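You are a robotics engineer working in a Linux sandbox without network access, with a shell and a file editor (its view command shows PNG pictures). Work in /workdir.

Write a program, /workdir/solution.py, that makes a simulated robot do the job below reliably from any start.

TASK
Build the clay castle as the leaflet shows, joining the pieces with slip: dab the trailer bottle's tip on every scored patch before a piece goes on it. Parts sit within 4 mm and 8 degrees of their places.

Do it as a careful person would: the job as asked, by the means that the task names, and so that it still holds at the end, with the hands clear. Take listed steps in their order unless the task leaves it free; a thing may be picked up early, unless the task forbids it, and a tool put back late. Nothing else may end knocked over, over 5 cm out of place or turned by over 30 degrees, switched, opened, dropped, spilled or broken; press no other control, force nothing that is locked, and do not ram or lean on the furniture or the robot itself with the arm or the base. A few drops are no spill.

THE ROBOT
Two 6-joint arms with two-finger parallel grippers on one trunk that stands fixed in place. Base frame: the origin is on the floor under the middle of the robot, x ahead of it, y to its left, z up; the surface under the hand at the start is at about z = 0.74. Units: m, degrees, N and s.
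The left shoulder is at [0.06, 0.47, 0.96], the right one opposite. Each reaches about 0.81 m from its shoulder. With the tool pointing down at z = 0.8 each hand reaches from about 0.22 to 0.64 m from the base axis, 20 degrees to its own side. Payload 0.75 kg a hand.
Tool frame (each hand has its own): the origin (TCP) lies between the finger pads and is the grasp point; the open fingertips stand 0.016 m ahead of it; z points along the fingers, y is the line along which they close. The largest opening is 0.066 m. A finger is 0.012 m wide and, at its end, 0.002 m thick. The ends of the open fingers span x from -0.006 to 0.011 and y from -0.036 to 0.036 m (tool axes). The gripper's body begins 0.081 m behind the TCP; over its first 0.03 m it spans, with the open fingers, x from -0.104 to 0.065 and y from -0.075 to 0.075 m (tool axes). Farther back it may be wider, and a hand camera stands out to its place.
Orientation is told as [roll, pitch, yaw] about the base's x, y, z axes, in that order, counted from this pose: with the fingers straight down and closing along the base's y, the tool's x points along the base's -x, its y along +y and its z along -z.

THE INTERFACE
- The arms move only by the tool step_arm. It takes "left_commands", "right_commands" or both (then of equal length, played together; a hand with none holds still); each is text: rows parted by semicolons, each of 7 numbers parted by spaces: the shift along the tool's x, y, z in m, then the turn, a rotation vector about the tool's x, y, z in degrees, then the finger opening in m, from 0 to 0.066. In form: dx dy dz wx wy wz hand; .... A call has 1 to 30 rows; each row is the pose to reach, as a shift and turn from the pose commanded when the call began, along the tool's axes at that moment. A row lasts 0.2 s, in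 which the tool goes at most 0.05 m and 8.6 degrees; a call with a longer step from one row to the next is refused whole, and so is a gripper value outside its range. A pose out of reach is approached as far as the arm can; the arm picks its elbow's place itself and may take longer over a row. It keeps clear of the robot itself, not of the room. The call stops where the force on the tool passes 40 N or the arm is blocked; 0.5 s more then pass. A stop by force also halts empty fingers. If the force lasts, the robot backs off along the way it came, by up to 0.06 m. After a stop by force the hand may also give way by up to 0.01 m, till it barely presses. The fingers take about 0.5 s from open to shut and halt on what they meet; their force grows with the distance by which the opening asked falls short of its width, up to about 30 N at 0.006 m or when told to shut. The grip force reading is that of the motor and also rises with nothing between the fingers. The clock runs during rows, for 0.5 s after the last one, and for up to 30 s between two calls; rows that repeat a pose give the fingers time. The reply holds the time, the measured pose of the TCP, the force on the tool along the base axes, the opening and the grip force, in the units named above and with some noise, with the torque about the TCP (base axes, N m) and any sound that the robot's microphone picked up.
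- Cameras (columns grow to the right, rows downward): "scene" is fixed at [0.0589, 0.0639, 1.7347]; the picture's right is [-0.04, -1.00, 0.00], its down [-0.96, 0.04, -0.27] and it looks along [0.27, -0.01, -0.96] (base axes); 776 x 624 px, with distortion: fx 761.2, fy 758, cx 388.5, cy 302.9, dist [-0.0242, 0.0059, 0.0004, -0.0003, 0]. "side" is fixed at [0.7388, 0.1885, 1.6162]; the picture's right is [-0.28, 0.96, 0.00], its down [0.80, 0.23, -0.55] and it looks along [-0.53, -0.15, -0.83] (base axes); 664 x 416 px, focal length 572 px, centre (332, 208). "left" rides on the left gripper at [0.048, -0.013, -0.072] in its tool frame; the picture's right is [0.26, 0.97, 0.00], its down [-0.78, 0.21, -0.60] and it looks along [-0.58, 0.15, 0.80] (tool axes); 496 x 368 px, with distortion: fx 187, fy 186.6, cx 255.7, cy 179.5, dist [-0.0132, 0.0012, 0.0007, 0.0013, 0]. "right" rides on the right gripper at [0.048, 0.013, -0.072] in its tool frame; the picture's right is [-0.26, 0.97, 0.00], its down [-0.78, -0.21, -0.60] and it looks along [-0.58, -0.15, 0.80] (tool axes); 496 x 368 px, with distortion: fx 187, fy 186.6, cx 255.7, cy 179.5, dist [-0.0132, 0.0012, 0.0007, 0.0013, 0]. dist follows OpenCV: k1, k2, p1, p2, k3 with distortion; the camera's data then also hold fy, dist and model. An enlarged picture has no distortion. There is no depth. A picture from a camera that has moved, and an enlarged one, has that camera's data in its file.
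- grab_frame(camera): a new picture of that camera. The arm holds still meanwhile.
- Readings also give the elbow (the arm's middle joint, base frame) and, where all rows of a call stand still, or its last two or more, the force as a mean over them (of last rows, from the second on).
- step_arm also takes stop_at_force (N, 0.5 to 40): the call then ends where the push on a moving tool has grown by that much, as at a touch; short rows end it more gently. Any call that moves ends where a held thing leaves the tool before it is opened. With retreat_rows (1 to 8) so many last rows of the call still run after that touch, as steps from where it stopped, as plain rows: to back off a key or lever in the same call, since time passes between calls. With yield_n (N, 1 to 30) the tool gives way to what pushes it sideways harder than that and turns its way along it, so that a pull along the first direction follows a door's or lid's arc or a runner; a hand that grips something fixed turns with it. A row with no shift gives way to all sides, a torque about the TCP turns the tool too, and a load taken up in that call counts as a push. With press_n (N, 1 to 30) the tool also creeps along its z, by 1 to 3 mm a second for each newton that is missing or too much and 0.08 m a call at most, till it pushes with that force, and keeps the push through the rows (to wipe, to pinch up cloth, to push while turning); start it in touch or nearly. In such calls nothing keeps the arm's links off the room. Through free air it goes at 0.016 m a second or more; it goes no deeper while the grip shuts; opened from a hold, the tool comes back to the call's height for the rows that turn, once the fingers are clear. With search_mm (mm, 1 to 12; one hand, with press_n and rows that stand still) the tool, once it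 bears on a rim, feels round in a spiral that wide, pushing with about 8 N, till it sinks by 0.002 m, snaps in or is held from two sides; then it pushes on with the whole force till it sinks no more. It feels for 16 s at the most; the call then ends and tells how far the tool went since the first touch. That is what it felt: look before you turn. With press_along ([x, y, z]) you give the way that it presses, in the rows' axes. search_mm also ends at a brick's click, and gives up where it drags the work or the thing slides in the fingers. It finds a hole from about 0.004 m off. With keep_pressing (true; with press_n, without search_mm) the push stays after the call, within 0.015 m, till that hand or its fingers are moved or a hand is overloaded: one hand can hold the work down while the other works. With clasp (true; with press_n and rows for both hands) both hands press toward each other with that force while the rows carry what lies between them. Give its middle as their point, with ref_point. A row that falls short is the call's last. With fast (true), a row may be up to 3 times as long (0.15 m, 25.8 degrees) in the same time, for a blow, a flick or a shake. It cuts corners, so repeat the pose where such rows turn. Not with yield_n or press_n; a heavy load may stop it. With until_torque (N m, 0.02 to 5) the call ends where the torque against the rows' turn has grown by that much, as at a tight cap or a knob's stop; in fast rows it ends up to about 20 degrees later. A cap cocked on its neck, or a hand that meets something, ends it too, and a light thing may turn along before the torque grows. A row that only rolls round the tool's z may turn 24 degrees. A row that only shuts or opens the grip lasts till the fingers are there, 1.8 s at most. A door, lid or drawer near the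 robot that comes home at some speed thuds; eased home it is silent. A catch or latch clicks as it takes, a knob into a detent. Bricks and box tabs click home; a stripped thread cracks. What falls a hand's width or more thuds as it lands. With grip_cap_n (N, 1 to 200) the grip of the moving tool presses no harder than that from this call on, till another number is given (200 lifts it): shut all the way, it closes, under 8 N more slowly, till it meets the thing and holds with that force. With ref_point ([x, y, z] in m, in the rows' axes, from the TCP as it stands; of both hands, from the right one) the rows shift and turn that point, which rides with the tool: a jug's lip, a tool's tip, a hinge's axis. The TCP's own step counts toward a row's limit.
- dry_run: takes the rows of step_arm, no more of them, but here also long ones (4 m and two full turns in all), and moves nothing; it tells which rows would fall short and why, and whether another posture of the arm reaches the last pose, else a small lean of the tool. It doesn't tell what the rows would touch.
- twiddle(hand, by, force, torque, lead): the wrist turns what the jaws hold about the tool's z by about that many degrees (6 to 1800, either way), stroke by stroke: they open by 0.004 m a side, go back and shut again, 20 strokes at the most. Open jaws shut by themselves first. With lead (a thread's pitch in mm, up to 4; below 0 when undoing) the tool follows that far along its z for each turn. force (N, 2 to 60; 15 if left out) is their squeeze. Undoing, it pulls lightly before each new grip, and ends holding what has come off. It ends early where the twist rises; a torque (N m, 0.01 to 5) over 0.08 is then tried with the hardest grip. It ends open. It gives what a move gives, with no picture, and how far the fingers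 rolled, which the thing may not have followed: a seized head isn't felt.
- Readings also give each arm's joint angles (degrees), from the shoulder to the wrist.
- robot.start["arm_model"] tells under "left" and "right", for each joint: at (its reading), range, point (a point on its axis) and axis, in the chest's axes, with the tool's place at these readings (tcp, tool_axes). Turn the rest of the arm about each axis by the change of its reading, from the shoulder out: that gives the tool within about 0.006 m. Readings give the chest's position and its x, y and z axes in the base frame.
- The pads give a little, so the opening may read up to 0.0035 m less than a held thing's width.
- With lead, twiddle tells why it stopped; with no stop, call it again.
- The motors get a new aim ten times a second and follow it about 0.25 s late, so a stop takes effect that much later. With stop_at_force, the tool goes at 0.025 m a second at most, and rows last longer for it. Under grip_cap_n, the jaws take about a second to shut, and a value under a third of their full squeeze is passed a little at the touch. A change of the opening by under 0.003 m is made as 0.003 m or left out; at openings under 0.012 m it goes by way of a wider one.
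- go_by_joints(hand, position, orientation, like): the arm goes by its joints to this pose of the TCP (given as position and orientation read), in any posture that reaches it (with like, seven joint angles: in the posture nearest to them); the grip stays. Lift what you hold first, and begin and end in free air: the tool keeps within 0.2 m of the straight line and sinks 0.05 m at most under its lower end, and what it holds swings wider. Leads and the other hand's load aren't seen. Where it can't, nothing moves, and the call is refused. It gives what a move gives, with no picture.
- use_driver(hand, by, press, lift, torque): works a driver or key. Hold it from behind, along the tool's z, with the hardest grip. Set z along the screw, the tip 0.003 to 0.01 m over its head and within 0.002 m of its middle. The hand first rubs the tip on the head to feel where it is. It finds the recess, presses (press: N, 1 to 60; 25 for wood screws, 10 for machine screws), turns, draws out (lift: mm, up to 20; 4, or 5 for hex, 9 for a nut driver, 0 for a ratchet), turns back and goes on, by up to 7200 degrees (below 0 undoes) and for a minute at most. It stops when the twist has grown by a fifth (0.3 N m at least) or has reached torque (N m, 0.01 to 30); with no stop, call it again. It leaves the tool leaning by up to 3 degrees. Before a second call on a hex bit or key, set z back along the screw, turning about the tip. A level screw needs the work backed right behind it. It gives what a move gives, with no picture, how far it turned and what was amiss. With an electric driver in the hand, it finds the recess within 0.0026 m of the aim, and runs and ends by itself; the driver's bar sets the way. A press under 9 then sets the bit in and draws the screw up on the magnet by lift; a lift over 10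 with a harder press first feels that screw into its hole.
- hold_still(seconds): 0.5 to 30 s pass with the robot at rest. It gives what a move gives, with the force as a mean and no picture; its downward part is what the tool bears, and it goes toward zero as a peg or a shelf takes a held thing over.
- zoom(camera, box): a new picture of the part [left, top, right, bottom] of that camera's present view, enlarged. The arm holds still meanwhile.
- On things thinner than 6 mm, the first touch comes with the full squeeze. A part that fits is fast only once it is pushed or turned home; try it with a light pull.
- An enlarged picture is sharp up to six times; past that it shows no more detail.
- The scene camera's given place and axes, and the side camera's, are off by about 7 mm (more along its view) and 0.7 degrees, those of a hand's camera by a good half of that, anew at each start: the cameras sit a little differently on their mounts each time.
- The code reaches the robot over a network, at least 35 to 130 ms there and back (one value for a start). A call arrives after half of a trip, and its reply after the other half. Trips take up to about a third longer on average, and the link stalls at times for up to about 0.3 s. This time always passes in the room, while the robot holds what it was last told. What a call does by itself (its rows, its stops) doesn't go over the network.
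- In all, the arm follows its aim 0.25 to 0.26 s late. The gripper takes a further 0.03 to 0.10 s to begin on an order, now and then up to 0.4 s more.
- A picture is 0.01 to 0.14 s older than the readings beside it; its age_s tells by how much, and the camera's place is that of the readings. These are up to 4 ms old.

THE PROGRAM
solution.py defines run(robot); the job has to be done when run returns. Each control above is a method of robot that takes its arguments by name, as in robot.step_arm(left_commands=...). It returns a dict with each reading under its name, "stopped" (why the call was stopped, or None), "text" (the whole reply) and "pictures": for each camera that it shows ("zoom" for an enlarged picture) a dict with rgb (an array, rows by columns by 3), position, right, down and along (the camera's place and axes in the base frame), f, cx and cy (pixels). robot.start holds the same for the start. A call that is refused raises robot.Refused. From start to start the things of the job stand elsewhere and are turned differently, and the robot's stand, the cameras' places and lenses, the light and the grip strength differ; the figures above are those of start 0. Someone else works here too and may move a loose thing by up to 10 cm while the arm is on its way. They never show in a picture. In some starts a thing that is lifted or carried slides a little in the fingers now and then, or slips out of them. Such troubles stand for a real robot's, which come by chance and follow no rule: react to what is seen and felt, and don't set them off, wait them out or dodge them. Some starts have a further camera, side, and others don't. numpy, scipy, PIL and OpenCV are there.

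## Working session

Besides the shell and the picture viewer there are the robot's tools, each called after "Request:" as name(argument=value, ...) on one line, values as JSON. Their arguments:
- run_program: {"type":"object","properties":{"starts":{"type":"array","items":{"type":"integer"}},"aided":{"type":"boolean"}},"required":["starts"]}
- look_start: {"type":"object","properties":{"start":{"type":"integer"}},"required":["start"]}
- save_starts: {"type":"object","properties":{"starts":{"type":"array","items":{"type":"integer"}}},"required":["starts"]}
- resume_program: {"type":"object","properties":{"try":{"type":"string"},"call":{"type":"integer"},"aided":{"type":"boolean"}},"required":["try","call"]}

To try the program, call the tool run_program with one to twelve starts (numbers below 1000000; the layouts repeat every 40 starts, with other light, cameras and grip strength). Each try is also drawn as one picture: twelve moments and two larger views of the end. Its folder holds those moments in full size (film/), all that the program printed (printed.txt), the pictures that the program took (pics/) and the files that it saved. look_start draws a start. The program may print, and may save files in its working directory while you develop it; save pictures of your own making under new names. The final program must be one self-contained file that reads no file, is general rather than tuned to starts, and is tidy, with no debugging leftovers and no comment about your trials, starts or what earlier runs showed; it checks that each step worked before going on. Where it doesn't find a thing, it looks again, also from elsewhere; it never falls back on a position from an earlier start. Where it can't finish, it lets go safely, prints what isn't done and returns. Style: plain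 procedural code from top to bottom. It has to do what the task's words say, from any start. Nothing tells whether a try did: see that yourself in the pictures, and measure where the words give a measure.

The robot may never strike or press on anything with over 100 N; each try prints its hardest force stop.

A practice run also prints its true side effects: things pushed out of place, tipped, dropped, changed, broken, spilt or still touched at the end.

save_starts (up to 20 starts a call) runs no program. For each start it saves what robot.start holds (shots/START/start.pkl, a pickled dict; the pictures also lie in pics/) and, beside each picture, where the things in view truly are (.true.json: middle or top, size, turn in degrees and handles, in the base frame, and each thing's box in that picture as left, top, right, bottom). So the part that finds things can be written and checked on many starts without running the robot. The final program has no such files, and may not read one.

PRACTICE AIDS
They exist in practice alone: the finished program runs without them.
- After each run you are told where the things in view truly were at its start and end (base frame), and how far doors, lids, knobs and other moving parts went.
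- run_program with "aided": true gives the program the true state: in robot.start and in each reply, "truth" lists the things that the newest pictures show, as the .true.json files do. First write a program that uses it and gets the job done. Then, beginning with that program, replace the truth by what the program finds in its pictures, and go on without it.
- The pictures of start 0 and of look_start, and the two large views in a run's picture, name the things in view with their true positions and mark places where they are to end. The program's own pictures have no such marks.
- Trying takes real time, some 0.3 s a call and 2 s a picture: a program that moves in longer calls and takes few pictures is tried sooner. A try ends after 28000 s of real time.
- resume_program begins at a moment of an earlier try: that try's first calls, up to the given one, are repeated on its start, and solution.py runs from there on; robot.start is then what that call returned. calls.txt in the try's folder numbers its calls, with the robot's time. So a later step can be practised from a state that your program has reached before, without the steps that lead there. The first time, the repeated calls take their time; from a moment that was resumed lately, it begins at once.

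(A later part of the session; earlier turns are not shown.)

```bash
cd /workdir; cat dev/pa_build.py
```

```text
# ---------------------------------------------------------------- picking up and setting down

FLOOR_ENDS = np.array([(x, y, 9) for x in (-95, 95) for y in (-30, 0, 30)]) * MM


def clearing_height(piece, tool):
    """How far the fingers must rise from this grasp to be well over the piece."""
    return corners_of(piece)[:, 2].max() - apply(tool, [0, 0, 16 * MM])[2] + 20 * MM


def closed_grip(piece, tool):
    """How a piece sits once the fingers have closed on it from this pose: centred, and flat against the pads."""
    seen = inverse(piece.T) @ tool
    closing, pads = seen[:3, 1], apply(seen, PADS)
    square = closing * (np.abs(closing) == np.abs(closing).max() if piece.shape.turns else np.array([1, 1, 0]))
    square /= np.linalg.norm(square)
    slide = square * (square @ (piece.shape.middle - pads))
    return inverse(twisted(seen, np.r_[slide, rot_vector(rot_between(closing, square))], pads))


def close_on(arm, piece, width):
    set_fingers(arm, 0)
    if not -5 * MM < arm.opening - width < 3 * MM:
        set_fingers(arm, max(width, arm.opening) + 14 * MM)
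        piece.lost = True
        raise Trouble(f"the fingers did not close on the {piece.kind}")
    arm.held, arm.width, arm.jolted = piece, width, not piece.flat
    arm.grip = arm.first_grip = closed_grip(piece, tool_at(arm))


def pick(piece, carry, measured=False):
    """Look at the piece from just above, come down around it, close and lift."""
    arm, grasp = carry.arm, carry.grasp
    for thing in present():
        if thing.missed:
            if among(thing, WORLD.pieces):
                refute(thing)
            raise Trouble(f"the {thing.kind} seems to have moved")
    use_arm(arm)
    arm.asked = roomy_opening(piece.T @ grasp, carry.span, without(present(), piece) + [WORLD.leaflet, PLATFORM])
    way = way_out(piece.T @ grasp)
    above = min(clearing_height(piece, piece.T @ grasp), 0.06) * way
    variant = piece.variants[:1]
    for _ in range(3):
        approach(arm, shifted(piece.T @ grasp, above))
        look(arm, [] if measured else [piece], corners_of(piece))
        if variant and variant[0] is not piece.variants[0]:
            raise Trouble(f"the {piece.kind} lies another way up than it seemed")
        distance, angle = miss_of(tool_at(arm), shifted(piece.T @ grasp, above))
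        if distance < 4 * MM and angle < 5 * DEG:
            break
    for attempt in range(3):
        settle(arm, joints_for(arm, piece.T @ grasp), way=way)
        miss = tool_at(arm)[:3, 3] - (piece.T @ grasp)[:3, 3]
        if miss @ way > 7 * MM or attempt == 2 and np.linalg.norm(miss) > 4 * MM:
            raise Trouble(f"the fingers did not get around the {piece.kind}")
        if np.linalg.norm(miss - (miss @ way) * way) < 1.3 * MM and abs(miss @ way) < 1.6 * MM:
            break
    close_on(arm, piece, carry.width)
    if piece is WORLD.bottle:
        back_off(arm, 0.085 * way)
    else:  # A piece that does not lie flat may rest on a round tool, which a brisk lift would set rolling.
        back_off(arm, 0.03 * way, gently=not piece.flat)


def touch_down(arm, tool, before=()):
    """Lower the tool to this pose and on, till what it holds bears lightly. Gives the height where it touched."""
    for depth in np.array([2.5, 4.7, 7.0, 9.5]) * MM:
        short = settle(arm, joints_for(arm, shifted(tool, -depth * UP)), before, touch=True)
        if short > 1.3 * MM:
            return short - depth
        before = ()
    raise Trouble(f"the {arm.held.kind} met nothing where it should")


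def release(arm, place):
    """Stop pressing, open the fingers, and leave the piece level on its place."""
    piece = arm.held
    send(arm, [links(arm, arm.q - expected_lag(arm, arm.q, 0.3 * arm.way))[2]])
    tool = tool_at(arm)
    T = tool @ arm.grip
    piece.T = pose(rot_between(T[:3, :3] @ place[2, :3], UP) @ T[:3, :3], [*T[:2, 3], place[2, 3]])
    piece.flat, piece.sure, piece.rivals = piece is not WORLD.bottle, True, []
    arm.held = None
    set_fingers(arm, roomy_opening(tool, arm.width, without(present(), piece) + [WORLD.leaflet]))


def rise_from(arm, piece):
    tool = tool_at(arm)
    back_off(arm, min(clearing_height(piece, tool), 0.06) * way_out(tool))


def hover_over(arm, anchor, places, rise, aside, extras=0.0):
    """Carry the held thing over the best of these places (in the anchor's frame) and look. Gives that place."""
    grip = None
    for attempt in range(3):
        if grip is not arm.first_grip:
            grip, place = arm.first_grip, places[best_place(arm, anchor.T @ places, rise, extras)]
        above = rise * UP + anchor.T[:3, :3] @ aside
        if anchor is WORLD.floor and attempt == 0:
            view_castle(arm, shifted(anchor.T @ place @ inverse(arm.grip), above - 0.02 * UP))
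        approach(arm, shifted(anchor.T @ place @ inverse(arm.grip), above))
        look_at_place(arm, anchor, place)
        distance, angle = miss_of(tool_at(arm) @ arm.grip, shifted(anchor.T @ place, above))
        if distance < 3.5 * MM and angle < 5 * DEG:
            break
    return place


def held_corners(arm):
    return apply(tool_at(arm) @ arm.grip, arm.held.shape.corners)


def look_at_place(arm, anchor, place):
    points = [held_corners(arm), apply(anchor.T @ place, arm.held.shape.corners)]
    points += [corners_of(anchor)] * (anchor is not WORLD.board)
    look(arm, [anchor] * (anchor is WORLD.stand), np.vstack(points), 0.55)
    if anchor.missed:
        raise Trouble(f"the {anchor.kind} seems to have moved")


def go_over(arm, tool, spots):
    """Go to a place above this tool pose from which the camera shows the most of these spots of the castle."""
    points, things = apply(WORLD.floor.T, spots), present() + WORLD.fixtures
    sideways = (-105, -75, -45, -30, -15, 0, 15, 30, 45, 75, 105)
    moves = np.array(list(itertools.product(sideways, sideways, (28, 70), (0, 22))))
    tools = np.array([shifted(tool @ pose(rot_y(move[3] * DEG)), move[:3] * MM) for move in moves])

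    def hindrance(i):
        return unseen_from(arm, tools[i], points, things) if gap(with_load(arm, tools[i]), things) > 9 * MM else np.inf

    cost = np.linalg.norm(moves[:, :3], axis=1) / 60 + moves[:, 3] / 22 + 0.2 * discomfort(arm, tools)
    best, total = cheapest(cost, hindrance)
    goal = joints_for(arm, tools[best]) if total < np.inf else lifted(arm, joints_for(arm, tool), 0.03)
    drive(arm, way_to(arm, goal) + [(goal, 3), (goal, 1)])


def view_castle(arm, tool):
    """Measure the castle's pose from a place above this tool pose where the floor's rim shows well.
    If the load hides too much of it, the things around it serve as marks."""
    go_over(arm, tool, FLOOR_ENDS)
    floor, points = WORLD.floor, np.vstack([held_corners(arm), corners_of(WORLD.floor)])
    try:
        look(arm, [floor], points, 0.55)
    except Trouble:
        if floor.seen > 25 and floor.match < 0.6:
            raise
        look(arm, [], points, 0.9)


def put_down(arm, anchor, places, rise=0.025, extras=0.0):
    """Set the held thing down on the board or in the stand."""
    piece, place = arm.held, hover_over(arm, anchor, places, rise, np.zeros(3), extras)
    tool = anchor.T @ place @ inverse(arm.grip)
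    if touch_down(arm, tool, [(joints_for(arm, shifted(tool, 0.5 * rise * UP)), 3)]) > 9 * MM:
        raise Trouble(f"the {arm.held.kind} met something on its way down")
    release(arm, anchor.T @ place)
    piece.lost = piece.kind in SELF_RIGHTING and tilt_of(piece.T) > 20 * DEG
    rise_from(arm, piece)
    if piece.lost:
        raise Trouble(f"the {piece.kind} was let go leaning and has to be found again")


def put_away(arm):
    """Free the hand: the bottle goes into its stand, a piece onto the board."""
    piece = arm.held
    if piece is WORLD.bottle:
        likes = likes_of(piece.shape)
        return put_down(arm, WORLD.stand, IN_STAND @ likes, 0.082, 6 * (1 - likes[:, 0, 0]) ** 0.5)
    places, extras = free_places(piece, present(), True)
    likes = likes_of(piece.shape)
    places = (inverse(WORLD.board.T) @ places[:, None] @ likes).reshape(-1, 4, 4)
    put_down(arm, WORLD.board, places, extras=3 * np.repeat(extras, len(likes)))


def lay_down(arm):
    """The last resort for a thing that sits badly in the fingers: lower it by feel on a free place, and let go."""
    piece = arm.held
    places, costs = free_places(body("cone", np.eye(4)), present(), False)
    tools = np.array([pose(tool_at(arm)[:3, :3], T[:3, 3] + (0.03 + 2 * piece.shape.radius) * UP) for T in places])
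    tool = tools[np.argmin(3 * costs + discomfort(arm, tools))] if len(places) else tool_at(arm)
    approach(arm, tool)
    while settle(arm, joints_for(arm, tool), touch=True) < 3 * MM and tool[2, 3] > BOARD_Z + 0.02:
        tool = shifted(tool, -5 * MM * UP)
    piece.lost, arm.held = True, None
    set_fingers(arm, WIDEST)
    back_off(arm, 0.06 * UP)


def free_hand(arm):
    for _ in range(3):
        try:
            return put_away(arm)
        except Trouble:
            if arm.held is None:
                raise
            back_off(arm, 0.02 * UP)
    lay_down(arm)
    raise Trouble(f"the {arm.name} hand could only lay down what it held")


def move_on_board(piece, carry):
    pick(piece, carry)
    put_down(carry.arm, WORLD.board, inverse(WORLD.board.T) @ carry.place @ likes_of(piece.shape))
    look(carry.arm, [piece], corners_of(piece))


def clear_away(points, works_without):
    """Move the loose piece away that keeps the hand from these points; works_without(pieces) tells which it is."""
    def distance(place):
        return np.linalg.norm((points - place)[:, :2], axis=1).min()

    loose = sorted((t for t in present() if among(t, WORLD.pieces)), key=lambda t: distance(middle_of(t)))
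    for count, blocker in enumerate(loose[:6], 1):
        if works_without(loose[:count]):
            inspect(blocker)
            near = without(present(), blocker)
            places, costs = free_places(blocker, near, False)
            costs += [12 * max(1 - distance(T[:3, 3]) / 0.17, 0) for T in places]
            carry = route(blocker, places, costs, 0.04, near) if len(places) else None
            if carry:
                move_on_board(blocker, carry)
            return carry is not None
    return False


def bring_near(piece, goal, rise, ghosts=()):
    """Set a piece down anew, as often as needed, till one carry takes it to the goal. Gives that carry.

    ghosts stand in for pieces that will be in the castle by then."""
    def route_without(pieces):
        return route(piece, [goal], [0], rise, without(present(), piece, *pieces) + list(ghosts))

    for _ in range(7):
        inspect(piece)
        carry = route_without([])
        if carry is None:
            if not clear_away(np.array([middle_of(piece), goal[:3, 3]]), route_without):
                break
        elif carry.last:
            return carry
        else:
            move_on_board(piece, carry)
    piece.lost = True
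    raise Trouble(f"no grasp takes the {piece.kind} to its place")


def aim_of(step):
    """The step's place, drawn half way toward where the pieces under it sit, and kept clear of those beside it."""
    offsets = [patch.under.seat[:3, 3] - patch.under.place[:3, 3] for patch in step.patches]
    aim = shifted(step.place, np.mean(offsets, 0) * [0.5, 0.5, 0])
    beside = [body(other.kind, other.seat) for other in joined_steps() if other.place[2, 3] == step.place[2, 3]]
    for _ in range(3):
        if gap([body(step.kind, aim)], beside) < 1.6 * MM:
            aim = shifted(aim, step.aside / 10)
    return aim


def set_on_castle(arm, step, aim):
    """Lower the held piece on this place in the castle, again if the arm brings it down askew, and let go."""
    piece, floor = arm.held, WORLD.floor
    place = hover_over(arm, floor, aim @ likes_of(piece.shape), step.rise, step.aside)

    def tool_for(shift):
        return shifted(floor.T @ place @ inverse(arm.grip), shift)

    beside = joints_for(arm, tool_for(20 * MM * UP + floor.T[:3, :3] @ step.aside))
    if settle(arm, joints_for(arm, tool_for(6 * MM * UP)), [(beside, 1 + int(step.rise / 0.012))]) > 10 * MM:
        raise Trouble(f"the {piece.kind} met something on its way down")
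    look_at_place(arm, floor, place)
    if not stays_wet(step, 0):
        raise Trouble(f"the slip for the {piece.kind} has dried")
    step.tried, lead = piece, np.zeros(3)
    for allowed in np.array([1.1, 1.2, 1.4, 1.8, 2.4, 3.2, 6.0]) * MM + step.slack / 2:
        height = touch_down(arm, tool_for(lead))
        if height > 12 * MM:
            raise Trouble(f"the {piece.kind} met something on its way down")
        if abs(height) > 3.5 * MM:  # The touch tells better than the pictures how low it hangs.
            arm.grip = arm.first_grip = inverse(tool_at(arm)) @ shifted(tool_at(arm) @ arm.grip, -height * UP)
            arm.jolted = True
            look_at_place(arm, floor, place)
        elif is_near(piece.kind, tool_at(arm) @ arm.grip, floor.T @ place, allowed):
            release(arm, floor.T @ place)
            return rise_from(arm, piece)
        else:
            miss = (tool_at(arm) @ arm.grip - floor.T @ place)[:3, 3] * [1, 1, 0]
            lead = np.clip(lead - 0.6 * miss, -allowed - 0.3 * MM, allowed + 0.3 * MM)
    raise Trouble(f"the {piece.kind} does not settle on its place")


def lift_off(piece, carry):
    """Take a piece off the castle again. If its slip has set, the castle comes along and is put back: False."""
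    arm, place = carry.arm, piece.T
    pick(piece, carry, True)
    try:
        look(arm, [WORLD.floor], np.vstack([held_corners(arm), corners_of(WORLD.floor)]), 0.55, widest=1.0)
        return True
    except Trouble:
        settle(arm, joints_for(arm, place @ inverse(arm.grip)), touch=True)
        release(arm, place)
        rise_from(arm, piece)
        return False


def join(piece, carry, step):
    """Carry a piece to its place and look at it from above. One that stands off is set anew."""
    arm, floor, aim = carry.arm, WORLD.floor, aim_of(step)
    pick(piece, carry)
    set_on_castle(arm, step, aim)
    for allowed in np.array([2.2, 2.6, 3.0, 3.4, np.inf]) * MM + step.slack:
        side = 1 if apply(inverse(floor.T) @ tool_at(arm), arm.mount[:3, 3])[1] > 0 else -1
        seat = find_seat(arm, step, piece, [side, -side])
        if seat is None:
            piece.lost = True
            raise Trouble(f"the {piece.kind} is not seen on the castle")
        if is_seated(step, seat, allowed) or not stays_wet(step, CARRY_TIME):
            break
        if is_seated(step, seat, 4.5 * MM):
            aim = shifted(aim, (aim_of(step) - seat)[:3, 3] * [0.45, 0.45, 0])
        try:
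            if not lift_off(piece, carry):
                break
            set_on_castle(arm, step, aim)
        except Trouble as trouble:
            if not piece.lost:
                raise
            print(f"{WORLD.time:.0f} s: {trouble}")
            back_off(arm, 0.02 * UP)
    take_in(step, piece, seat)
< truncated lines 332-376 >
...reedom(None, spread(2, 0.25), middle)] + freedoms,
        [PLATFORM, WORLD.leaflet], without(present(), floor, *loose), 3, False)
    for piece, T in zip(pieces + loose, before):
        piece.T = twisted(T, 0.6 * twist_between(T, piece.T) * (min(plate.firm, piece.match) > 0.45), T[:3, 3])
    for step, piece in zip(steps, pieces):
        step.seat = inverse(floor.T) @ piece.T
    shape_castle()


def find_seat(arm, step, piece, sides):
    """How a loose piece stands on the step's place, seen from the first of these sides that tells; else None."""
    last = vars(piece).copy()
    if piece.lost or not is_seated(step, inverse(WORLD.floor.T) @ piece.T, 14 * MM):
        piece.T = WORLD.floor.T @ max(step.place @ likes_of(piece.shape),
                                      key=lambda place: np.sum((WORLD.floor.T @ place * piece.T)[:3, :3]))
    piece.lost, piece.flat, piece.sure, piece.known = False, True, True, True
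    for side in sides:
        try:
            measure_castle(arm, side, [piece])
        except Trouble:
            continue
        if is_seated(step, inverse(WORLD.floor.T) @ piece.T, 14 * MM):
            return inverse(WORLD.floor.T) @ piece.T
    vars(piece).update(last)
    return None


def review(step):
    """After a trouble, see whether the piece that was being set down stands on its patch; then its slip has set."""
    piece, arm, step.tried = step.tried, nearest_arm(apply(WORLD.floor.T, step.place[:3, 3])), None
    use_arm(arm)
    seat = find_seat(arm, step, piece, [-1, 1])
    if seat is not None:
        take_in(step, piece, seat)


# ---------------------------------------------------------------- slip

SLIP_LIFE, DRYING_TIME, SETTING_TIME, CARRY_TIME = 250.0, 360.0, 35.0, 35.0


def dab_spots(patch):
    x, y, z, half_x, half_y = patch
    if half_x == half_y:
        offsets = [(7 * MM * np.cos(a), 7 * MM * np.sin(a)) for a in np.array([90, 210, 330]) * DEG]
    else:
        reach = 0.75 * max(half_x, half_y)
        count = 5 if reach > 0.02 > z else 3
        offsets = np.outer(np.linspace(-reach, reach, count), [half_x > half_y, half_x < half_y])
    return np.array([(x + dx, y + dy, z) for dx, dy in offsets])


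def tip_in_view(arm, grip):
    arm.lens.T = arm.mount
    pixel = project(arm.lens, grip[:3, 3])
    return ((pixel > 8) & (pixel < arm.lens.size - 8)).all()


def dab_turn(arm, grip, spots, things):
    """How to hold the bottle at these spots: in reach, clear of the castle, its tip in view. Gives the cost too."""
    leans = [np.eye(3)] + [rot_about(np.array([np.cos(a), np.sin(a), 0]) * tilt * DEG)
                           for tilt in (8, 16, 24, 32, 42) for a in np.arange(12) * np.pi / 6]
    turns = np.array([lean @ rot_z(yaw * DEG) for lean in leans for yaw in range(0, 360, 15)])
    bottles = np.tile(np.eye(4), (len(turns), len(spots), 1, 1))
    bottles[..., :3, :3], bottles[..., :3, 3] = turns[:, None], spots
    tools = bottles @ inverse(grip)
    cost = hand_costs(arm, tools, 0.02).max(1) + (np.arccos(turns[:, 2, 2].clip(-1, 1)) / (28 * DEG)) ** 2
    cost += 0.2 * np.nan_to_num(np.abs(joints_for(arm, tools[:, 0]) - arm.q).max(1))

    def hindrance(i):
        near = 9 * MM
        for tool, T in zip(tools[i], bottles[i]):
            near = min(gap([body("bottle but its tip", T)], things, near),
                       gap(hand_solids(tool, 0.04), things, near + 3 * MM) - 3 * MM)
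            if near < 3 * MM:
                return np.inf
        unseen = hidden(apply(tools[i, 0], arm.mount[:3, 3]), spots + 3 * MM * UP, things, 1 * MM)
        return 4 * (1 - near / (9 * MM)) + 1.5 * unseen.mean()

    best, total = cheapest(cost, hindrance)
    return turns[best], total


def bottle_carry(arm, patches, left_out=()):
    """The grasp of the bottle in its stand that serves these patches best; None if none serves the first."""
    bottle, grasps = WORLD.bottle, grasps_of("bottle")
    things = without(present(), bottle, *left_out) + [WORLD.leaflet, PLATFORM]
    slants = np.arctan2(-grasps.T[:, 2, 0], -grasps.T[:, 2, 2]) / DEG
    likings = grasps.cost + np.abs(slants - 20) / 30 + [1.5 - 1.5 * tip_in_view(arm, inverse(T)) for T in grasps.T]
    best = Record(cost=np.inf)
    for g in sorted(np.flatnonzero((slants > 15) & (slants < 55)), key=lambda g: likings[g]):
        tools = bottle.T @ likes_of(bottle.shape) @ grasps.T[g]
        like, cost = cheapest(hand_costs(arm, tools, 0.085), lambda i: crowding(tools[i], 0.04, things, 0.085))
        cost = cost / 2 + likings[g]
        for k, spots in enumerate(patches):
            if cost < best.cost:
                trouble = dab_turn(arm, inverse(grasps.T[g]), spots, things)[1]
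                cost += max(trouble - 1.5, 0) if trouble < np.inf or k == 0 else 30
        if cost < best.cost:
            best = Record(arm=arm, grasp=inverse(bottle.T) @ tools[like], width=grasps.width[g], span=grasps.width[g],
                          cost=cost)
    return best if best.cost < np.inf else None


def look_at_spots(arm, spots):
    """Look at spots of the castle and at the bottle in the hand."""
    return look(arm, [], np.vstack([apply(WORLD.floor.T, spots), held_corners(arm)]))


def is_bare(view, spot):
    """Whether the score lines still show on a spot of the castle; a drop of slip covers them."""
    grid = np.stack(np.meshgrid(*2 * [np.arange(-16, 17) * 0.4 * MM], [0.7 * MM]), -1)[:, :, 0]
    points, core = apply(WORLD.floor.T, spot + grid), np.s_[11:22, 11:22]
    pixels = project(view, points).astype(np.float32)
    if ((pixels[core] < 3) | (pixels[core] > view.size - 4)).any() or hidden(
            view.T[:3, 3], points[core].reshape(-1, 3), view.riders, 1.5 * MM).any():
        return False
    light = np.log(cv2.remap(view.rgb, pixels, None, cv2.INTER_CUBIC).mean(2).astype(np.float32) + 10)
    lines = cv2.morphologyEx(cv2.GaussianBlur(light, (0, 0), 0.7), cv2.MORPH_BLACKHAT, np.ones((7, 7), np.uint8))
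    return cv2.GaussianBlur(lines, (0, 0), 3.0)[core].min() > 0.06


def dab_patch(arm, patch):
    """Touch the patch's spots with the bottle's tip till each shows a drop. False if the grip won't do."""
    floor, spots, stained = WORLD.floor, apply(patch.under.seat, patch.spots), patch.touched > 0
    R, cost = dab_turn(arm, arm.grip, apply(floor.T, spots), present() + [WORLD.leaflet, PLATFORM])
    if cost == np.inf:
        return False
    # A drop leaves the tip just before it touches, while the arm still swings a little about its waist.
    swing = 3 * MM * arm.side * np.cross(UP, floor.T[:3, 3] - shoulder_of(arm))

    def tool_for(spot, height):
        return pose(R, apply(floor.T, spot) - swing + height * UP) @ inverse(arm.grip)

    spots = np.array(sorted(spots, key=lambda spot: -gap([body("bottle but its tip", tool_for(spot, 0) @ arm.grip)],
                                                         [floor], 9 * MM)))
    view_castle(arm, tool_for(spots[0], 0))
    for attempt in range(3):
        approach(arm, tool_for(spots[0], 8 * MM))
        look_at_spots(arm, spots)
        depth, before = (1.2 + attempt) * MM, ()
        for spot in spots:
            patch.touched = WORLD.time
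            short = settle(arm, joints_for(arm, tool_for(spot, -depth)), before, touch=True)
            if short > 8 * MM:
                raise Trouble("the bottle met something on its way down")
            depth -= 0.5 * (short - 1 * MM)
            before = [(joints_for(arm, shifted(tool_at(arm), 9 * MM * UP)), 2)]
        grip = arm.first_grip
        back_off(arm, 15 * MM * UP)
        go_over(arm, tool_for(spots[-1], 0), spots)
        view = look_at_spots(arm, spots)
        if miss_of(grip, arm.first_grip)[1] > 6 * DEG:
            raise Trouble("the bottle has swung in the fingers")
        # Dried drops look like fresh ones, so a stained patch is gone over twice.
        bare = sum(is_bare(view, spot) for spot in spots) + (stained and attempt == 0)
        if bare <= (0, len(spots) // 2, len(spots) - 1)[attempt]:
            return True
    raise Trouble("no slip comes onto a patch")


def bring_bottle_home():
    if not bottle_is_home():
        carry = bring_near(WORLD.bottle, WORLD.stand.T @ IN_STAND, 0.082)
        pick(WORLD.bottle, carry)
        put_away(carry.arm)


def dab(patches):
    """Take the bottle, dab these patches, and put it back; with a new grasp where one does not serve for all.
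    Fresh slip does not take on stale drops, so those have to dry first."""
    bottle, arm = WORLD.bottle, WORLD.arms[1]
    bring_bottle_home()
    wait_till(max(patch.touched for patch in patches) + DRYING_TIME)
    for _ in range(len(patches) + 2):
        spots = [apply(WORLD.floor.T @ patch.under.seat, patch.spots) for patch in patches]
        carry = bottle_carry(arm, spots)
        if carry is None:
            ends = np.array([spots[0][0], middle_of(bottle)])
            if not clear_away(ends, lambda pieces: bottle_carry(arm, spots[:1], pieces)):
                break
            continue
        pick(bottle, carry)
        while patches:
            wait_till(patches[0].under.joined + SETTING_TIME - 10)
            began = WORLD.time
            if not dab_patch(arm, patches[0]):
                break
            patches.pop(0).dabbed = began + 8
        put_away(arm)
        if not patches:
            return
    raise Trouble("the bottle cannot be brought to a patch")


def wait_till(time):
    while WORLD.time < time:
        take_readings(WORLD.robot.hold_still(seconds=float(np.clip(time - WORLD.time, 0.5, 30))))


# ---------------------------------------------------------------- the job

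def leaflet_steps():
    """The steps in the leaflet's order, in rounds that are dabbed together."""
    def step(kind, place, patches, rise=25, aside=(0, 0), yaw=0, slack=0):
        patches = [Record(under=under, spots=dab_spots(SHAPES[under.kind].scored[i]), dabbed=-np.inf, touched=-np.inf)
                   for under, i in patches]
        return Record(kind=kind, place=pose(rot_z(yaw * DEG), np.array(place) * MM), patches=patches, rise=rise * MM,
                      aside=np.r_[aside, 0] * MM, slack=slack * MM, tried=None, seat=None, joined=None)

    floor = Record(kind="floor", place=np.eye(4), seat=np.eye(4), joined=-np.inf)
    back = step("window wall", (0, 22.5, 10), [(floor, 0)])
    sides = [step("short wall", (37 * x, 0, 10), [(floor, i)], 68, (0, -4), 90) for x, i in ((-1, 1), (1, 2))]
    front = step("gate wall", (0, -22.5, 10), [(floor, 3), (floor, 4)], 68, (0, -4))
    roof = step("roof", (0, 0, 65.3), [(back, 0), (front, 0)], slack=1.1)  # Its two patches take hold soon.
    turret = step("turret", (0, 0, 75.5), [(roof, 0)])
    spire = step("spire", (0, 0, 103.7), [(turret, 0)])
    towers = [step("tower", (68.3 * x, 0, 10), [(floor, i)], 75, (4 * x, 0)) for x, i in ((-1, 5), (1, 6))]
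    cones = [step("cone", (68.3 * x, 0, 80.2), [(tower, 0)], 25, (2 * x, 0)) for x, tower in zip((-1, 1), towers)]
    return [[back, *sides, front], [roof], [turret], [spire, *towers], cones]


def stays_wet(step, seconds):
    return all(WORLD.time + seconds - patch.dabbed < SLIP_LIFE for patch in step.patches)


def build_round(steps):
    """Lay the round's pieces ready, dab their patches, and join as many as the slip stays wet for."""
    if steps[0].tried is not None:
        return review(steps[0])
    for piece in WORLD.pieces:
        if not piece.lost:
            inspect(piece)
    chosen, ghosts = [], []
    for step in steps:
        goal = WORLD.floor.T @ step.place
        free = [t for t in without(WORLD.pieces, *chosen) if t.kind == step.kind and not t.lost]
        if not free:
            raise Trouble(f"a {step.kind} is not found")
        chosen.append(min(free, key=lambda t: np.linalg.norm(t.T[:3, 3] - goal[:3, 3])))
        bring_near(chosen[-1], goal, step.rise, ghosts)
        ghosts.append(body(step.kind, goal))
    if not stays_wet(steps[0], CARRY_TIME):
        dab([patch for step in steps for patch in step.patches])
    for step, piece in zip(steps, chosen):
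        if not stays_wet(step, CARRY_TIME):
            return
        join(piece, bring_near(piece, WORLD.floor.T @ step.place, step.rise), step)


def recover():
    """At the start and after a trouble: get the hands out of the work, see where everything is, and free the hands."""
    for arm in WORLD.arms:
        arm.jolted = True
        if not arm.parked:
            if arm.held is None and arm.asked == 0:
                arm.asked = 20 * MM
            back_off(arm, (0.085 if arm.held is WORLD.bottle else 0.05) * UP)
    find_things()
    for arm in WORLD.arms:
        if arm.held is not None:
            for step in itertools.chain(*WORLD.rounds):
                step.tried = None if step.tried is arm.held else step.tried
            free_hand(arm)
    for thing in (WORLD.floor, WORLD.stand, WORLD.bottle):
        if thing.lost:
            raise Trouble(f"the {thing.kind} is not found")


def begin(robot):
    WORLD.robot, WORLD.board, WORLD.leaflet = robot, None, None
    WORLD.arms = [new_arm(name, robot.start) for name in ("left", "right")]
    take_readings(robot.start)
    WORLD.things = [body(kind, np.eye(4)) for kind in ("floor", "stand", "bottle", *LONG_WALLS, "roof", "turret",
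                                                       "spire", *2 * ["short wall", "tower", "cone"])]
    for thing in WORLD.things:
        thing.lost = True
    WORLD.floor, WORLD.stand, WORLD.bottle, *WORLD.pieces = WORLD.things
    WORLD.fixtures, WORLD.refuted = [TABLE, PLATFORM], []
    WORLD.rounds = leaflet_steps()


def work():
    """Do what is still to do, from wherever the job stands."""
    for arm in WORLD.arms:
        if arm.looks < 3:
            use_arm(arm)
    for steps in WORLD.rounds:
        while steps[-1].joined is None:
            build_round([step for step in steps if step.joined is None])
    bring_bottle_home()


def finish():
    """Leave the hands empty and clear of the work, let the last join set, and tell what is not done."""
    for arm, _ in itertools.product(WORLD.arms, range(3)):
        try:
            if arm.held is not None:
                free_hand(arm)
            park(arm)
        except (Trouble, WORLD.robot.Refused, ValueError) as trouble:
            print(f"{WORLD.time:.0f} s: {trouble}")
    steps = list(itertools.chain(*WORLD.rounds))
    wait_till(max(step.joined or 0 for step in steps) + SETTING_TIME)
    for step in steps:
        if not (step.joined and is_seated(step, step.seat, 4.2 * MM)):
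            print(f"Not done: a {step.kind} {'sits off its place' if step.joined else 'is not on the castle'}.")
    if WORLD.bottle.lost or not bottle_is_home():
        print("Not done: the bottle is not in its stand.")


def run(robot):
    begin(robot)
    for _ in range(20):
        try:
            recover()
            work()
            break
        except (Trouble, robot.Refused, ValueError) as trouble:
            print(f"{WORLD.time:.0f} s: {trouble}")
    finish()
```

```bash
cd /workdir; sed -n 330,380p dev/pa_build.py; cat dev/p7_look.py
```

```text
            back_off(arm, 0.02 * UP)
    take_in(step, piece, seat)
    measure_castle(arm, -side)


def is_near(kind, T, goal, allowed):
    twist = twist_between(goal, T)
    return (np.linalg.norm(twist[:2]) < allowed and abs(twist[2]) < 4 * MM and np.linalg.norm(twist[3:5]) < 5 * DEG
            and abs(twist[5]) * (SHAPES[kind].turns > 0) < 1.5 * DEG + allowed * 1.2 * DEG / MM)


def is_seated(step, seat, allowed):
    return any(is_near(step.kind, seat, place, allowed) for place in step.place @ likes_of(SHAPES[step.kind]))


def joined_steps():
    return [step for step in itertools.chain(*WORLD.rounds) if step.joined]


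def shape_castle():
    """The floor's solid takes in the pieces that are joined to it."""
    parts = [convex(apply(step.seat, part.corners) / MM)
             for step in joined_steps() for part in SHAPES[step.kind].parts]
    WORLD.floor.shape = SHAPES["floor"] = solid(BARE_FLOOR.parts + parts, turns=1)


def take_in(step, piece, seat):
    """From now on the piece is part of the castle."""
    step.seat, step.joined = seat, WORLD.time
    WORLD.things, WORLD.pieces = without(WORLD.things, piece), without(WORLD.pieces, piece)
    shape_castle()


def measure_castle(arm, side, loose=()):
    """Look at the castle from above one side, and measure the seats of its pieces, and the poses of loose ones
    that stand on it, against the floor's rim."""
    floor, steps, loose = WORLD.floor, joined_steps(), list(loose)
    corners = corners_of(floor, *loose)
    height = corners[:, 2].max() - floor.T[2, 3]
    middle = apply(floor.T, [0, 0, 0.5 * height])
    marks = np.vstack([apply(floor.T, FLOOR_ENDS)] + [apply(t.T, [0, 0, t.shape.height]) for t in 2 * loose])
    go_view(arm, middle, 0.15 + 0.5 * height, UP + 0.4 * side * floor.T[:3, 1], marks)
    view = look(arm, loose + [floor], corners, 0.4, widest=3.2)
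    plate, pieces = body("bare floor", floor.T), [body(step.kind, floor.T @ step.seat) for step in steps]
    freedoms = [freedom([piece], loose_spread(piece, 0.7)) for piece in pieces + loose]
    before = [piece.T for piece in pieces + loose]
    fit(view, [plate] + pieces + loose, [freedom(None, spread(2, 0.25), middle)] + freedoms,
        [PLATFORM, WORLD.leaflet], without(present(), floor, *loose), 3, False)
    for piece, T in zip(pieces + loose, before):
        piece.T = twisted(T, 0.6 * twist_between(T, piece.T) * (min(plate.firm, piece.match) > 0.45), T[:3, 3])
    for step, piece in zip(steps, pieces):


# ---------------------------------------------------------------- looking with a hand camera

def corners_of(*things):
    return np.vstack([apply(t.T, t.shape.corners) for t in things])


def hand_view(arm, points, least=0.5):
    """An enlarged picture of the hand's camera that holds these points, and at least that share of its field."""
    lens, tool = arm.lens, tool_at(arm)
    lens.T = tool @ arm.mount
    pixels = project(lens, points)
    low, high = np.clip([pixels.min(0) - 18, pixels.max(0) + 18], 0, lens.size)
    size = (lens.size * np.clip(((high - low) / lens.size).max(), least, 0.9)).astype(int)
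    corner = np.clip((low + high - size) / 2, 0, lens.size - size).astype(int)
    reply = WORLD.robot.zoom(camera=arm.name, box=[int(n) for n in (*corner, *(corner + size))])
    view = view_of(reply["pictures"]["zoom"])
    view.T = lens.T
    view.riders = hand_solids(tool, arm.opening + MM * (arm.held is not None))[:2]
    return view


def find_fingers(arm):
    """Measure how the camera sits against the open fingers."""
    set_fingers(arm, WIDEST)
    tool = tool_at(arm)
    view = hand_view(arm, apply(tool, np.array([[0, -0.04, 0], [0, 0.04, 0]])), 0.4)
    fingers, view.riders = view.riders, []
    for finger in fingers:
        finger.shape = solid(finger.shape.parts[:1])
    match = fit(view, fingers, [freedom(None, spread(3, 0.35), view.T[:3, 3].copy())], step=3)
    if match > 0.55:
        arm.mount = inverse(tool) @ view.T
    return match > 0.55


def colours_of(view, thing, others):
    """The picture's colours at points of a thing that the others do not hide."""
    points = apply(thing.T, inner_points(thing.shape, 80))
    pixels = project(view, points[~hidden(view.T[:3, 3], points, without(others, thing), 2 * MM)]).astype(int)
    pixels = pixels[((pixels >= 0) & (pixels < view.size)).all(1)]
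    return channels(view)[pixels[:, 1], pixels[:, 0]]


def best_fit(view, things, focus, freedoms_for, tries, clay=None, **options):
    """Fit, try by try, till all agrees well. A try is a width of the freedoms and, if any, another pose for the
    first focus to start from. With clay, that focus must have this colour. Gives the best quality and freedoms."""
    movers = [view] + view.riders + things
    start, best = [t.T for t in movers], (-1.0,)
    for width, rival in tries:
        for thing, T in zip(movers, start):
            thing.T = T
        if rival is not None:
            focus[0].T = rival
        freedoms = freedoms_for(width)
        overall = fit(view, things, freedoms, **options)
        quality = min([overall + 0.15] + [min(t.match * min(t.seen / 25, 1), t.firm + 0.3) for t in focus])
        quality -= 0.02 * width
        if clay is not None:
            tints = clay_tint(colours_of(view, focus[0], view.riders), clay)
            quality *= min(tints.sum() / (0.7 * len(tints) + 1), 1)
        if quality > best[0]:
            best = (quality, freedoms, [t.T for t in movers], [(t.seen, t.match, t.firm) for t in things])
        if quality > (0.68 if rival is None else 0.85):
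            break
    for thing, T in zip(movers, best[2]):
        thing.T = T
    for thing, marks in zip(things, best[3]):
        thing.seen, thing.match, thing.firm = marks
    return best[:2]


def fit_held(arm, view):
    """Measure how the held thing sits in the fingers; it may have slid down or, after a jolt, swung about the pads.
    Where other things cover much of it, the last measure counts for more than this picture."""
    held, tool = arm.held, tool_at(arm)
    held.T, pads = tool @ arm.grip, apply(tool, PADS)
    free, shown = (len(edge_points(view, held, 3, [held], view.riders + screens)[0]) for screens in ([], present()))
    if shown < min(0.6 * free, 120):
        view.riders.append(held)
        return
    covered = shown < 0.85 * free
    start, best, shift = tool @ (arm.grip if covered else arm.first_grip), (0.35, None), 0.6 if covered else 1.5
    # Each try: the swing that it starts from, how far it may have shifted, swung and sunk, and what speaks against it.
    # A wall shows only edge on, so that wrong poses fit it more easily.
    odds = 0.06 + 0.09 * ("wall" in held.kind) + 0.06 * covered
    tries = [(0, shift, 1.7 * shift, shift, 0), (0, shift, 1.7 * shift, 6, 0.8 * odds)]
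    tries += [(swung, 2, 4, 3, odds + 0.1 * (not arm.jolted)) for swung in (0, 9, -9, 18, -18, 27, -27, 36, -36)]
    for count, (swung, shift, swing, sink, odds) in enumerate(tries):
        held.T = twisted(start, np.r_[0, 0, 0, swung * DEG * tool[:3, 1]], pads)
        factor = np.c_[spread([shift, 0.5, shift], [1.2, swing, 1.2], tool[:3, :3]), np.r_[sink * MM * UP, 0, 0, 0]]
        fit(view, [held], [freedom([held], factor, pads)], present(), step=3)
        quality = 0.7 * held.match * min(held.seen / min(0.6 * shown, 50), 1) + 0.3 * (1 - held.amiss) - odds
        if quality > best[0]:
            best = (quality, held.T)
        if best[0] > (0.45 if count and not arm.jolted else 0.7):
            break
    if best[1] is None:
        raise Trouble(f"the {held.kind} is not seen in the fingers")
    held.T, arm.jolted = best[1], held is WORLD.bottle
    arm.grip = inverse(tool) @ held.T
    distance, angle = miss_of(arm.grip, arm.first_grip)
    if distance > 4 * MM or angle > 4 * DEG:
        arm.first_grip = arm.grip
    view.riders.append(held)


def loose_spread(thing, width):
    """How far a thing may be from where it was last seen."""
    if thing.flat:
        turn = min(2.5, 0.07 / thing.shape.radius) * (thing.shape.turns > 0)
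        return seat_spread(thing, 1.8 * width, turn * width)
    return spread(3.0 * width, [6 * width, 6 * width, 6 * width * (thing.shape.turns > 0)], thing.T[:3, :3])


def camera_doubt(arm):
    """Let the local part of the arm's error fade with the way gone; gives how the errors move the tool."""
    kept = np.exp(-np.linalg.norm(arm.q - arm.last_look) / (25 * DEG)) if arm.last_look is not None else 1.0
    scale = np.r_[np.ones(18), np.full(6, kept)]
    arm.error, arm.last_look = arm.error * scale, arm.q
    arm.doubt = arm.doubt * np.outer(scale, scale) + np.diag(ERROR_SPREAD ** 2 * (1.001 - scale ** 2))
    tool = tool_at(arm)
    return np.array([twist_between(tool, tool_at(arm, error=arm.error + 1e-5 * e)) / 1e-5 for e in np.eye(24)]).T


def look(arm, focus, points, least=0.5, rivals=(), widest=2.5):
    """Take a picture of these points and fit all that it shows. This corrects the arm's error, the grip, and
    the poses of the things in focus. Out of focus, the castle's floor is the steadiest mark."""
    J = camera_doubt(arm)
    tool = tool_at(arm)
    view = hand_view(arm, points, least)
    if arm.held is not None:
        fit_held(arm, view)
    camera, S = view.T, J @ arm.doubt @ J.T
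    things = view.things = [t for t in present() + [WORLD.board]
                            if among(t, focus) or len(edge_points(view, t, 8, plain=True)[0]) > 5]
    before = [t.T for t in things]
    if not focus and sum(len(edge_points(view, t, 4, things, view.riders)[0]) for t in things) < 100:
        return view

    def freedoms_for(width):
        return [freedom(None, np.linalg.cholesky(S), tool[:3, 3])] + [
            freedom([t], loose_spread(t, width if among(t, focus) else 0.35 if t is WORLD.floor else 0.8))
            for t in things]

    tries = [(1.5, T) for T in rivals] + [(w, None) for w in ((1, 1, widest, widest) if arm.looks > 1 else [1] * 8)]
    doubtful = focus and not focus[0].sure
    quality, freedoms = best_fit(view, things, focus, freedoms_for, tries, arm.clay if doubtful else None,
                                 screens=[PLATFORM, WORLD.leaflet])
    if quality < (0.5 if doubtful else 0.42):
        for thing, T in zip(things, before):
            thing.T = T
        arm.looks = min(arm.looks, 2)
        raise Trouble(f"the {focus[0].kind if focus else 'table'} is not where the {arm.name} hand expected it")
    if arm.clay is None and among(WORLD.floor, things) and WORLD.floor.seen * WORLD.floor.match > 40:
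        colours = colours_of(view, WORLD.floor, things + view.riders)
        arm.clay = np.median(colours, 0) if len(colours) > 8 else None
    for thing, T in zip(things, before):
        fitted, kept = thing.T, among(thing, focus)
        if len(thing.variants) > 1 and thing.match > 0.6 and (kept or thing.flat and not thing.known):
            weigh(view, thing, things + view.riders)
        if not kept and thing is not WORLD.floor:
            thing.T = T @ inverse(fitted) @ thing.T
        thing.missed = thing.seen > 60 and thing.match < 0.2
    tell_long_walls_apart()
    gain = arm.doubt @ J.T @ np.linalg.inv(S)
    for _ in range(3):
        arm.error = arm.error + gain @ twist_between(tool_at(arm), view.T @ inverse(camera) @ tool)
    arm.doubt = arm.doubt - gain @ (S - freedoms[0].covariance) @ gain.T
    arm.looks += 1
    return view


def unseen_from(arm, tool, points, things):
    """How many of these points the camera would not show from this pose of the tool."""
    arm.lens.T = tool @ arm.mount
    eye, pixels = arm.lens.T[:3, 3], project(arm.lens, points)
    unseen = hidden(eye, points, with_load(arm, tool), 6 * MM) | hidden(eye, points + 2 * MM * UP, things)
    return (unseen | ((pixels < 25) | (pixels > arm.lens.size - 25)).any(1)).sum()


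def go_view(arm, point, distance, wanted, marks=np.zeros((0, 3))):
    """Bring the camera that far from a point, as nearly in the wanted direction from it as is comfortable,
    and with the marks in view."""
    leans = [np.eye(3)] + [rot_about(np.array([np.cos(a), np.sin(a), 0]) * tilt * DEG)
                           for tilt in (15, 30, 45) for a in np.arange(8) * np.pi / 4]
    turns = np.array([lean @ rot_z(yaw * DEG) @ TOOL_DOWN for lean in leans for yaw in range(0, 360, 20)])
    sight = arm.mount[:3, :3] @ rot_x((20 if len(marks) else 12) * DEG) @ UP
    tools = np.tile(np.eye(4), (len(turns), 1, 1))
    tools[:, :3, :3], tools[:, :3, 3] = turns, point - turns @ (arm.mount[:3, 3] + distance * sight)
    cost = discomfort(arm, tools) + 5 * (1 + turns @ sight @ wanted / np.linalg.norm(wanted))
    cost += 0.3 * np.nan_to_num(np.abs(joints_for(arm, tools) - arm.q).max(1))
    things = present() + WORLD.fixtures

    def hindrance(i):
        eye = apply(tools[i], arm.mount[:3, 3])
        if gap(with_load(arm, tools[i]), things) < (22 if arm.looks else 29) * MM or hidden(
                eye, np.array([point + 0.04 * (eye - point) / distance]), without(things, TABLE)).any():
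            return np.inf
        return 0.7 * unseen_from(arm, tools[i], marks, things)

    best, total = cheapest(cost, hindrance)
    if total == np.inf:
        raise Trouble(f"the {arm.name} hand finds no place to look from")
    goal = joints_for(arm, tools[best])
    drive(arm, way_to(arm, goal) + [(goal, 3), (goal, 1)])


def use_arm(arm):
    """Clear the other arm away; on first use, learn this one's errors from a few looks at the board."""
    park(without(WORLD.arms, arm)[0])
    for attempt in range(7):
        if arm.looks >= 3 and arm.fingers_found:
            return
        point = apply(WORLD.board.T, [arm.side * (0.1, 0.0, 0.17)[attempt % 3], 0, 0.03])
        wanted = np.array([(-0.5, 0.0, 1), (-0.1, -0.8 * arm.side, 1), (-0.3, 0.4 * arm.side, 1)][attempt % 3])
        arm.asked = WIDEST
        go_view(arm, point, 0.25 if arm.looks else 0.3, wanted)
        arm.fingers_found = arm.fingers_found or find_fingers(arm)
        try:
            look(arm, [], point[None], 0.8)
        except Trouble:
            continue
    raise Trouble(f"the {arm.name} hand does not recognise the table")
```

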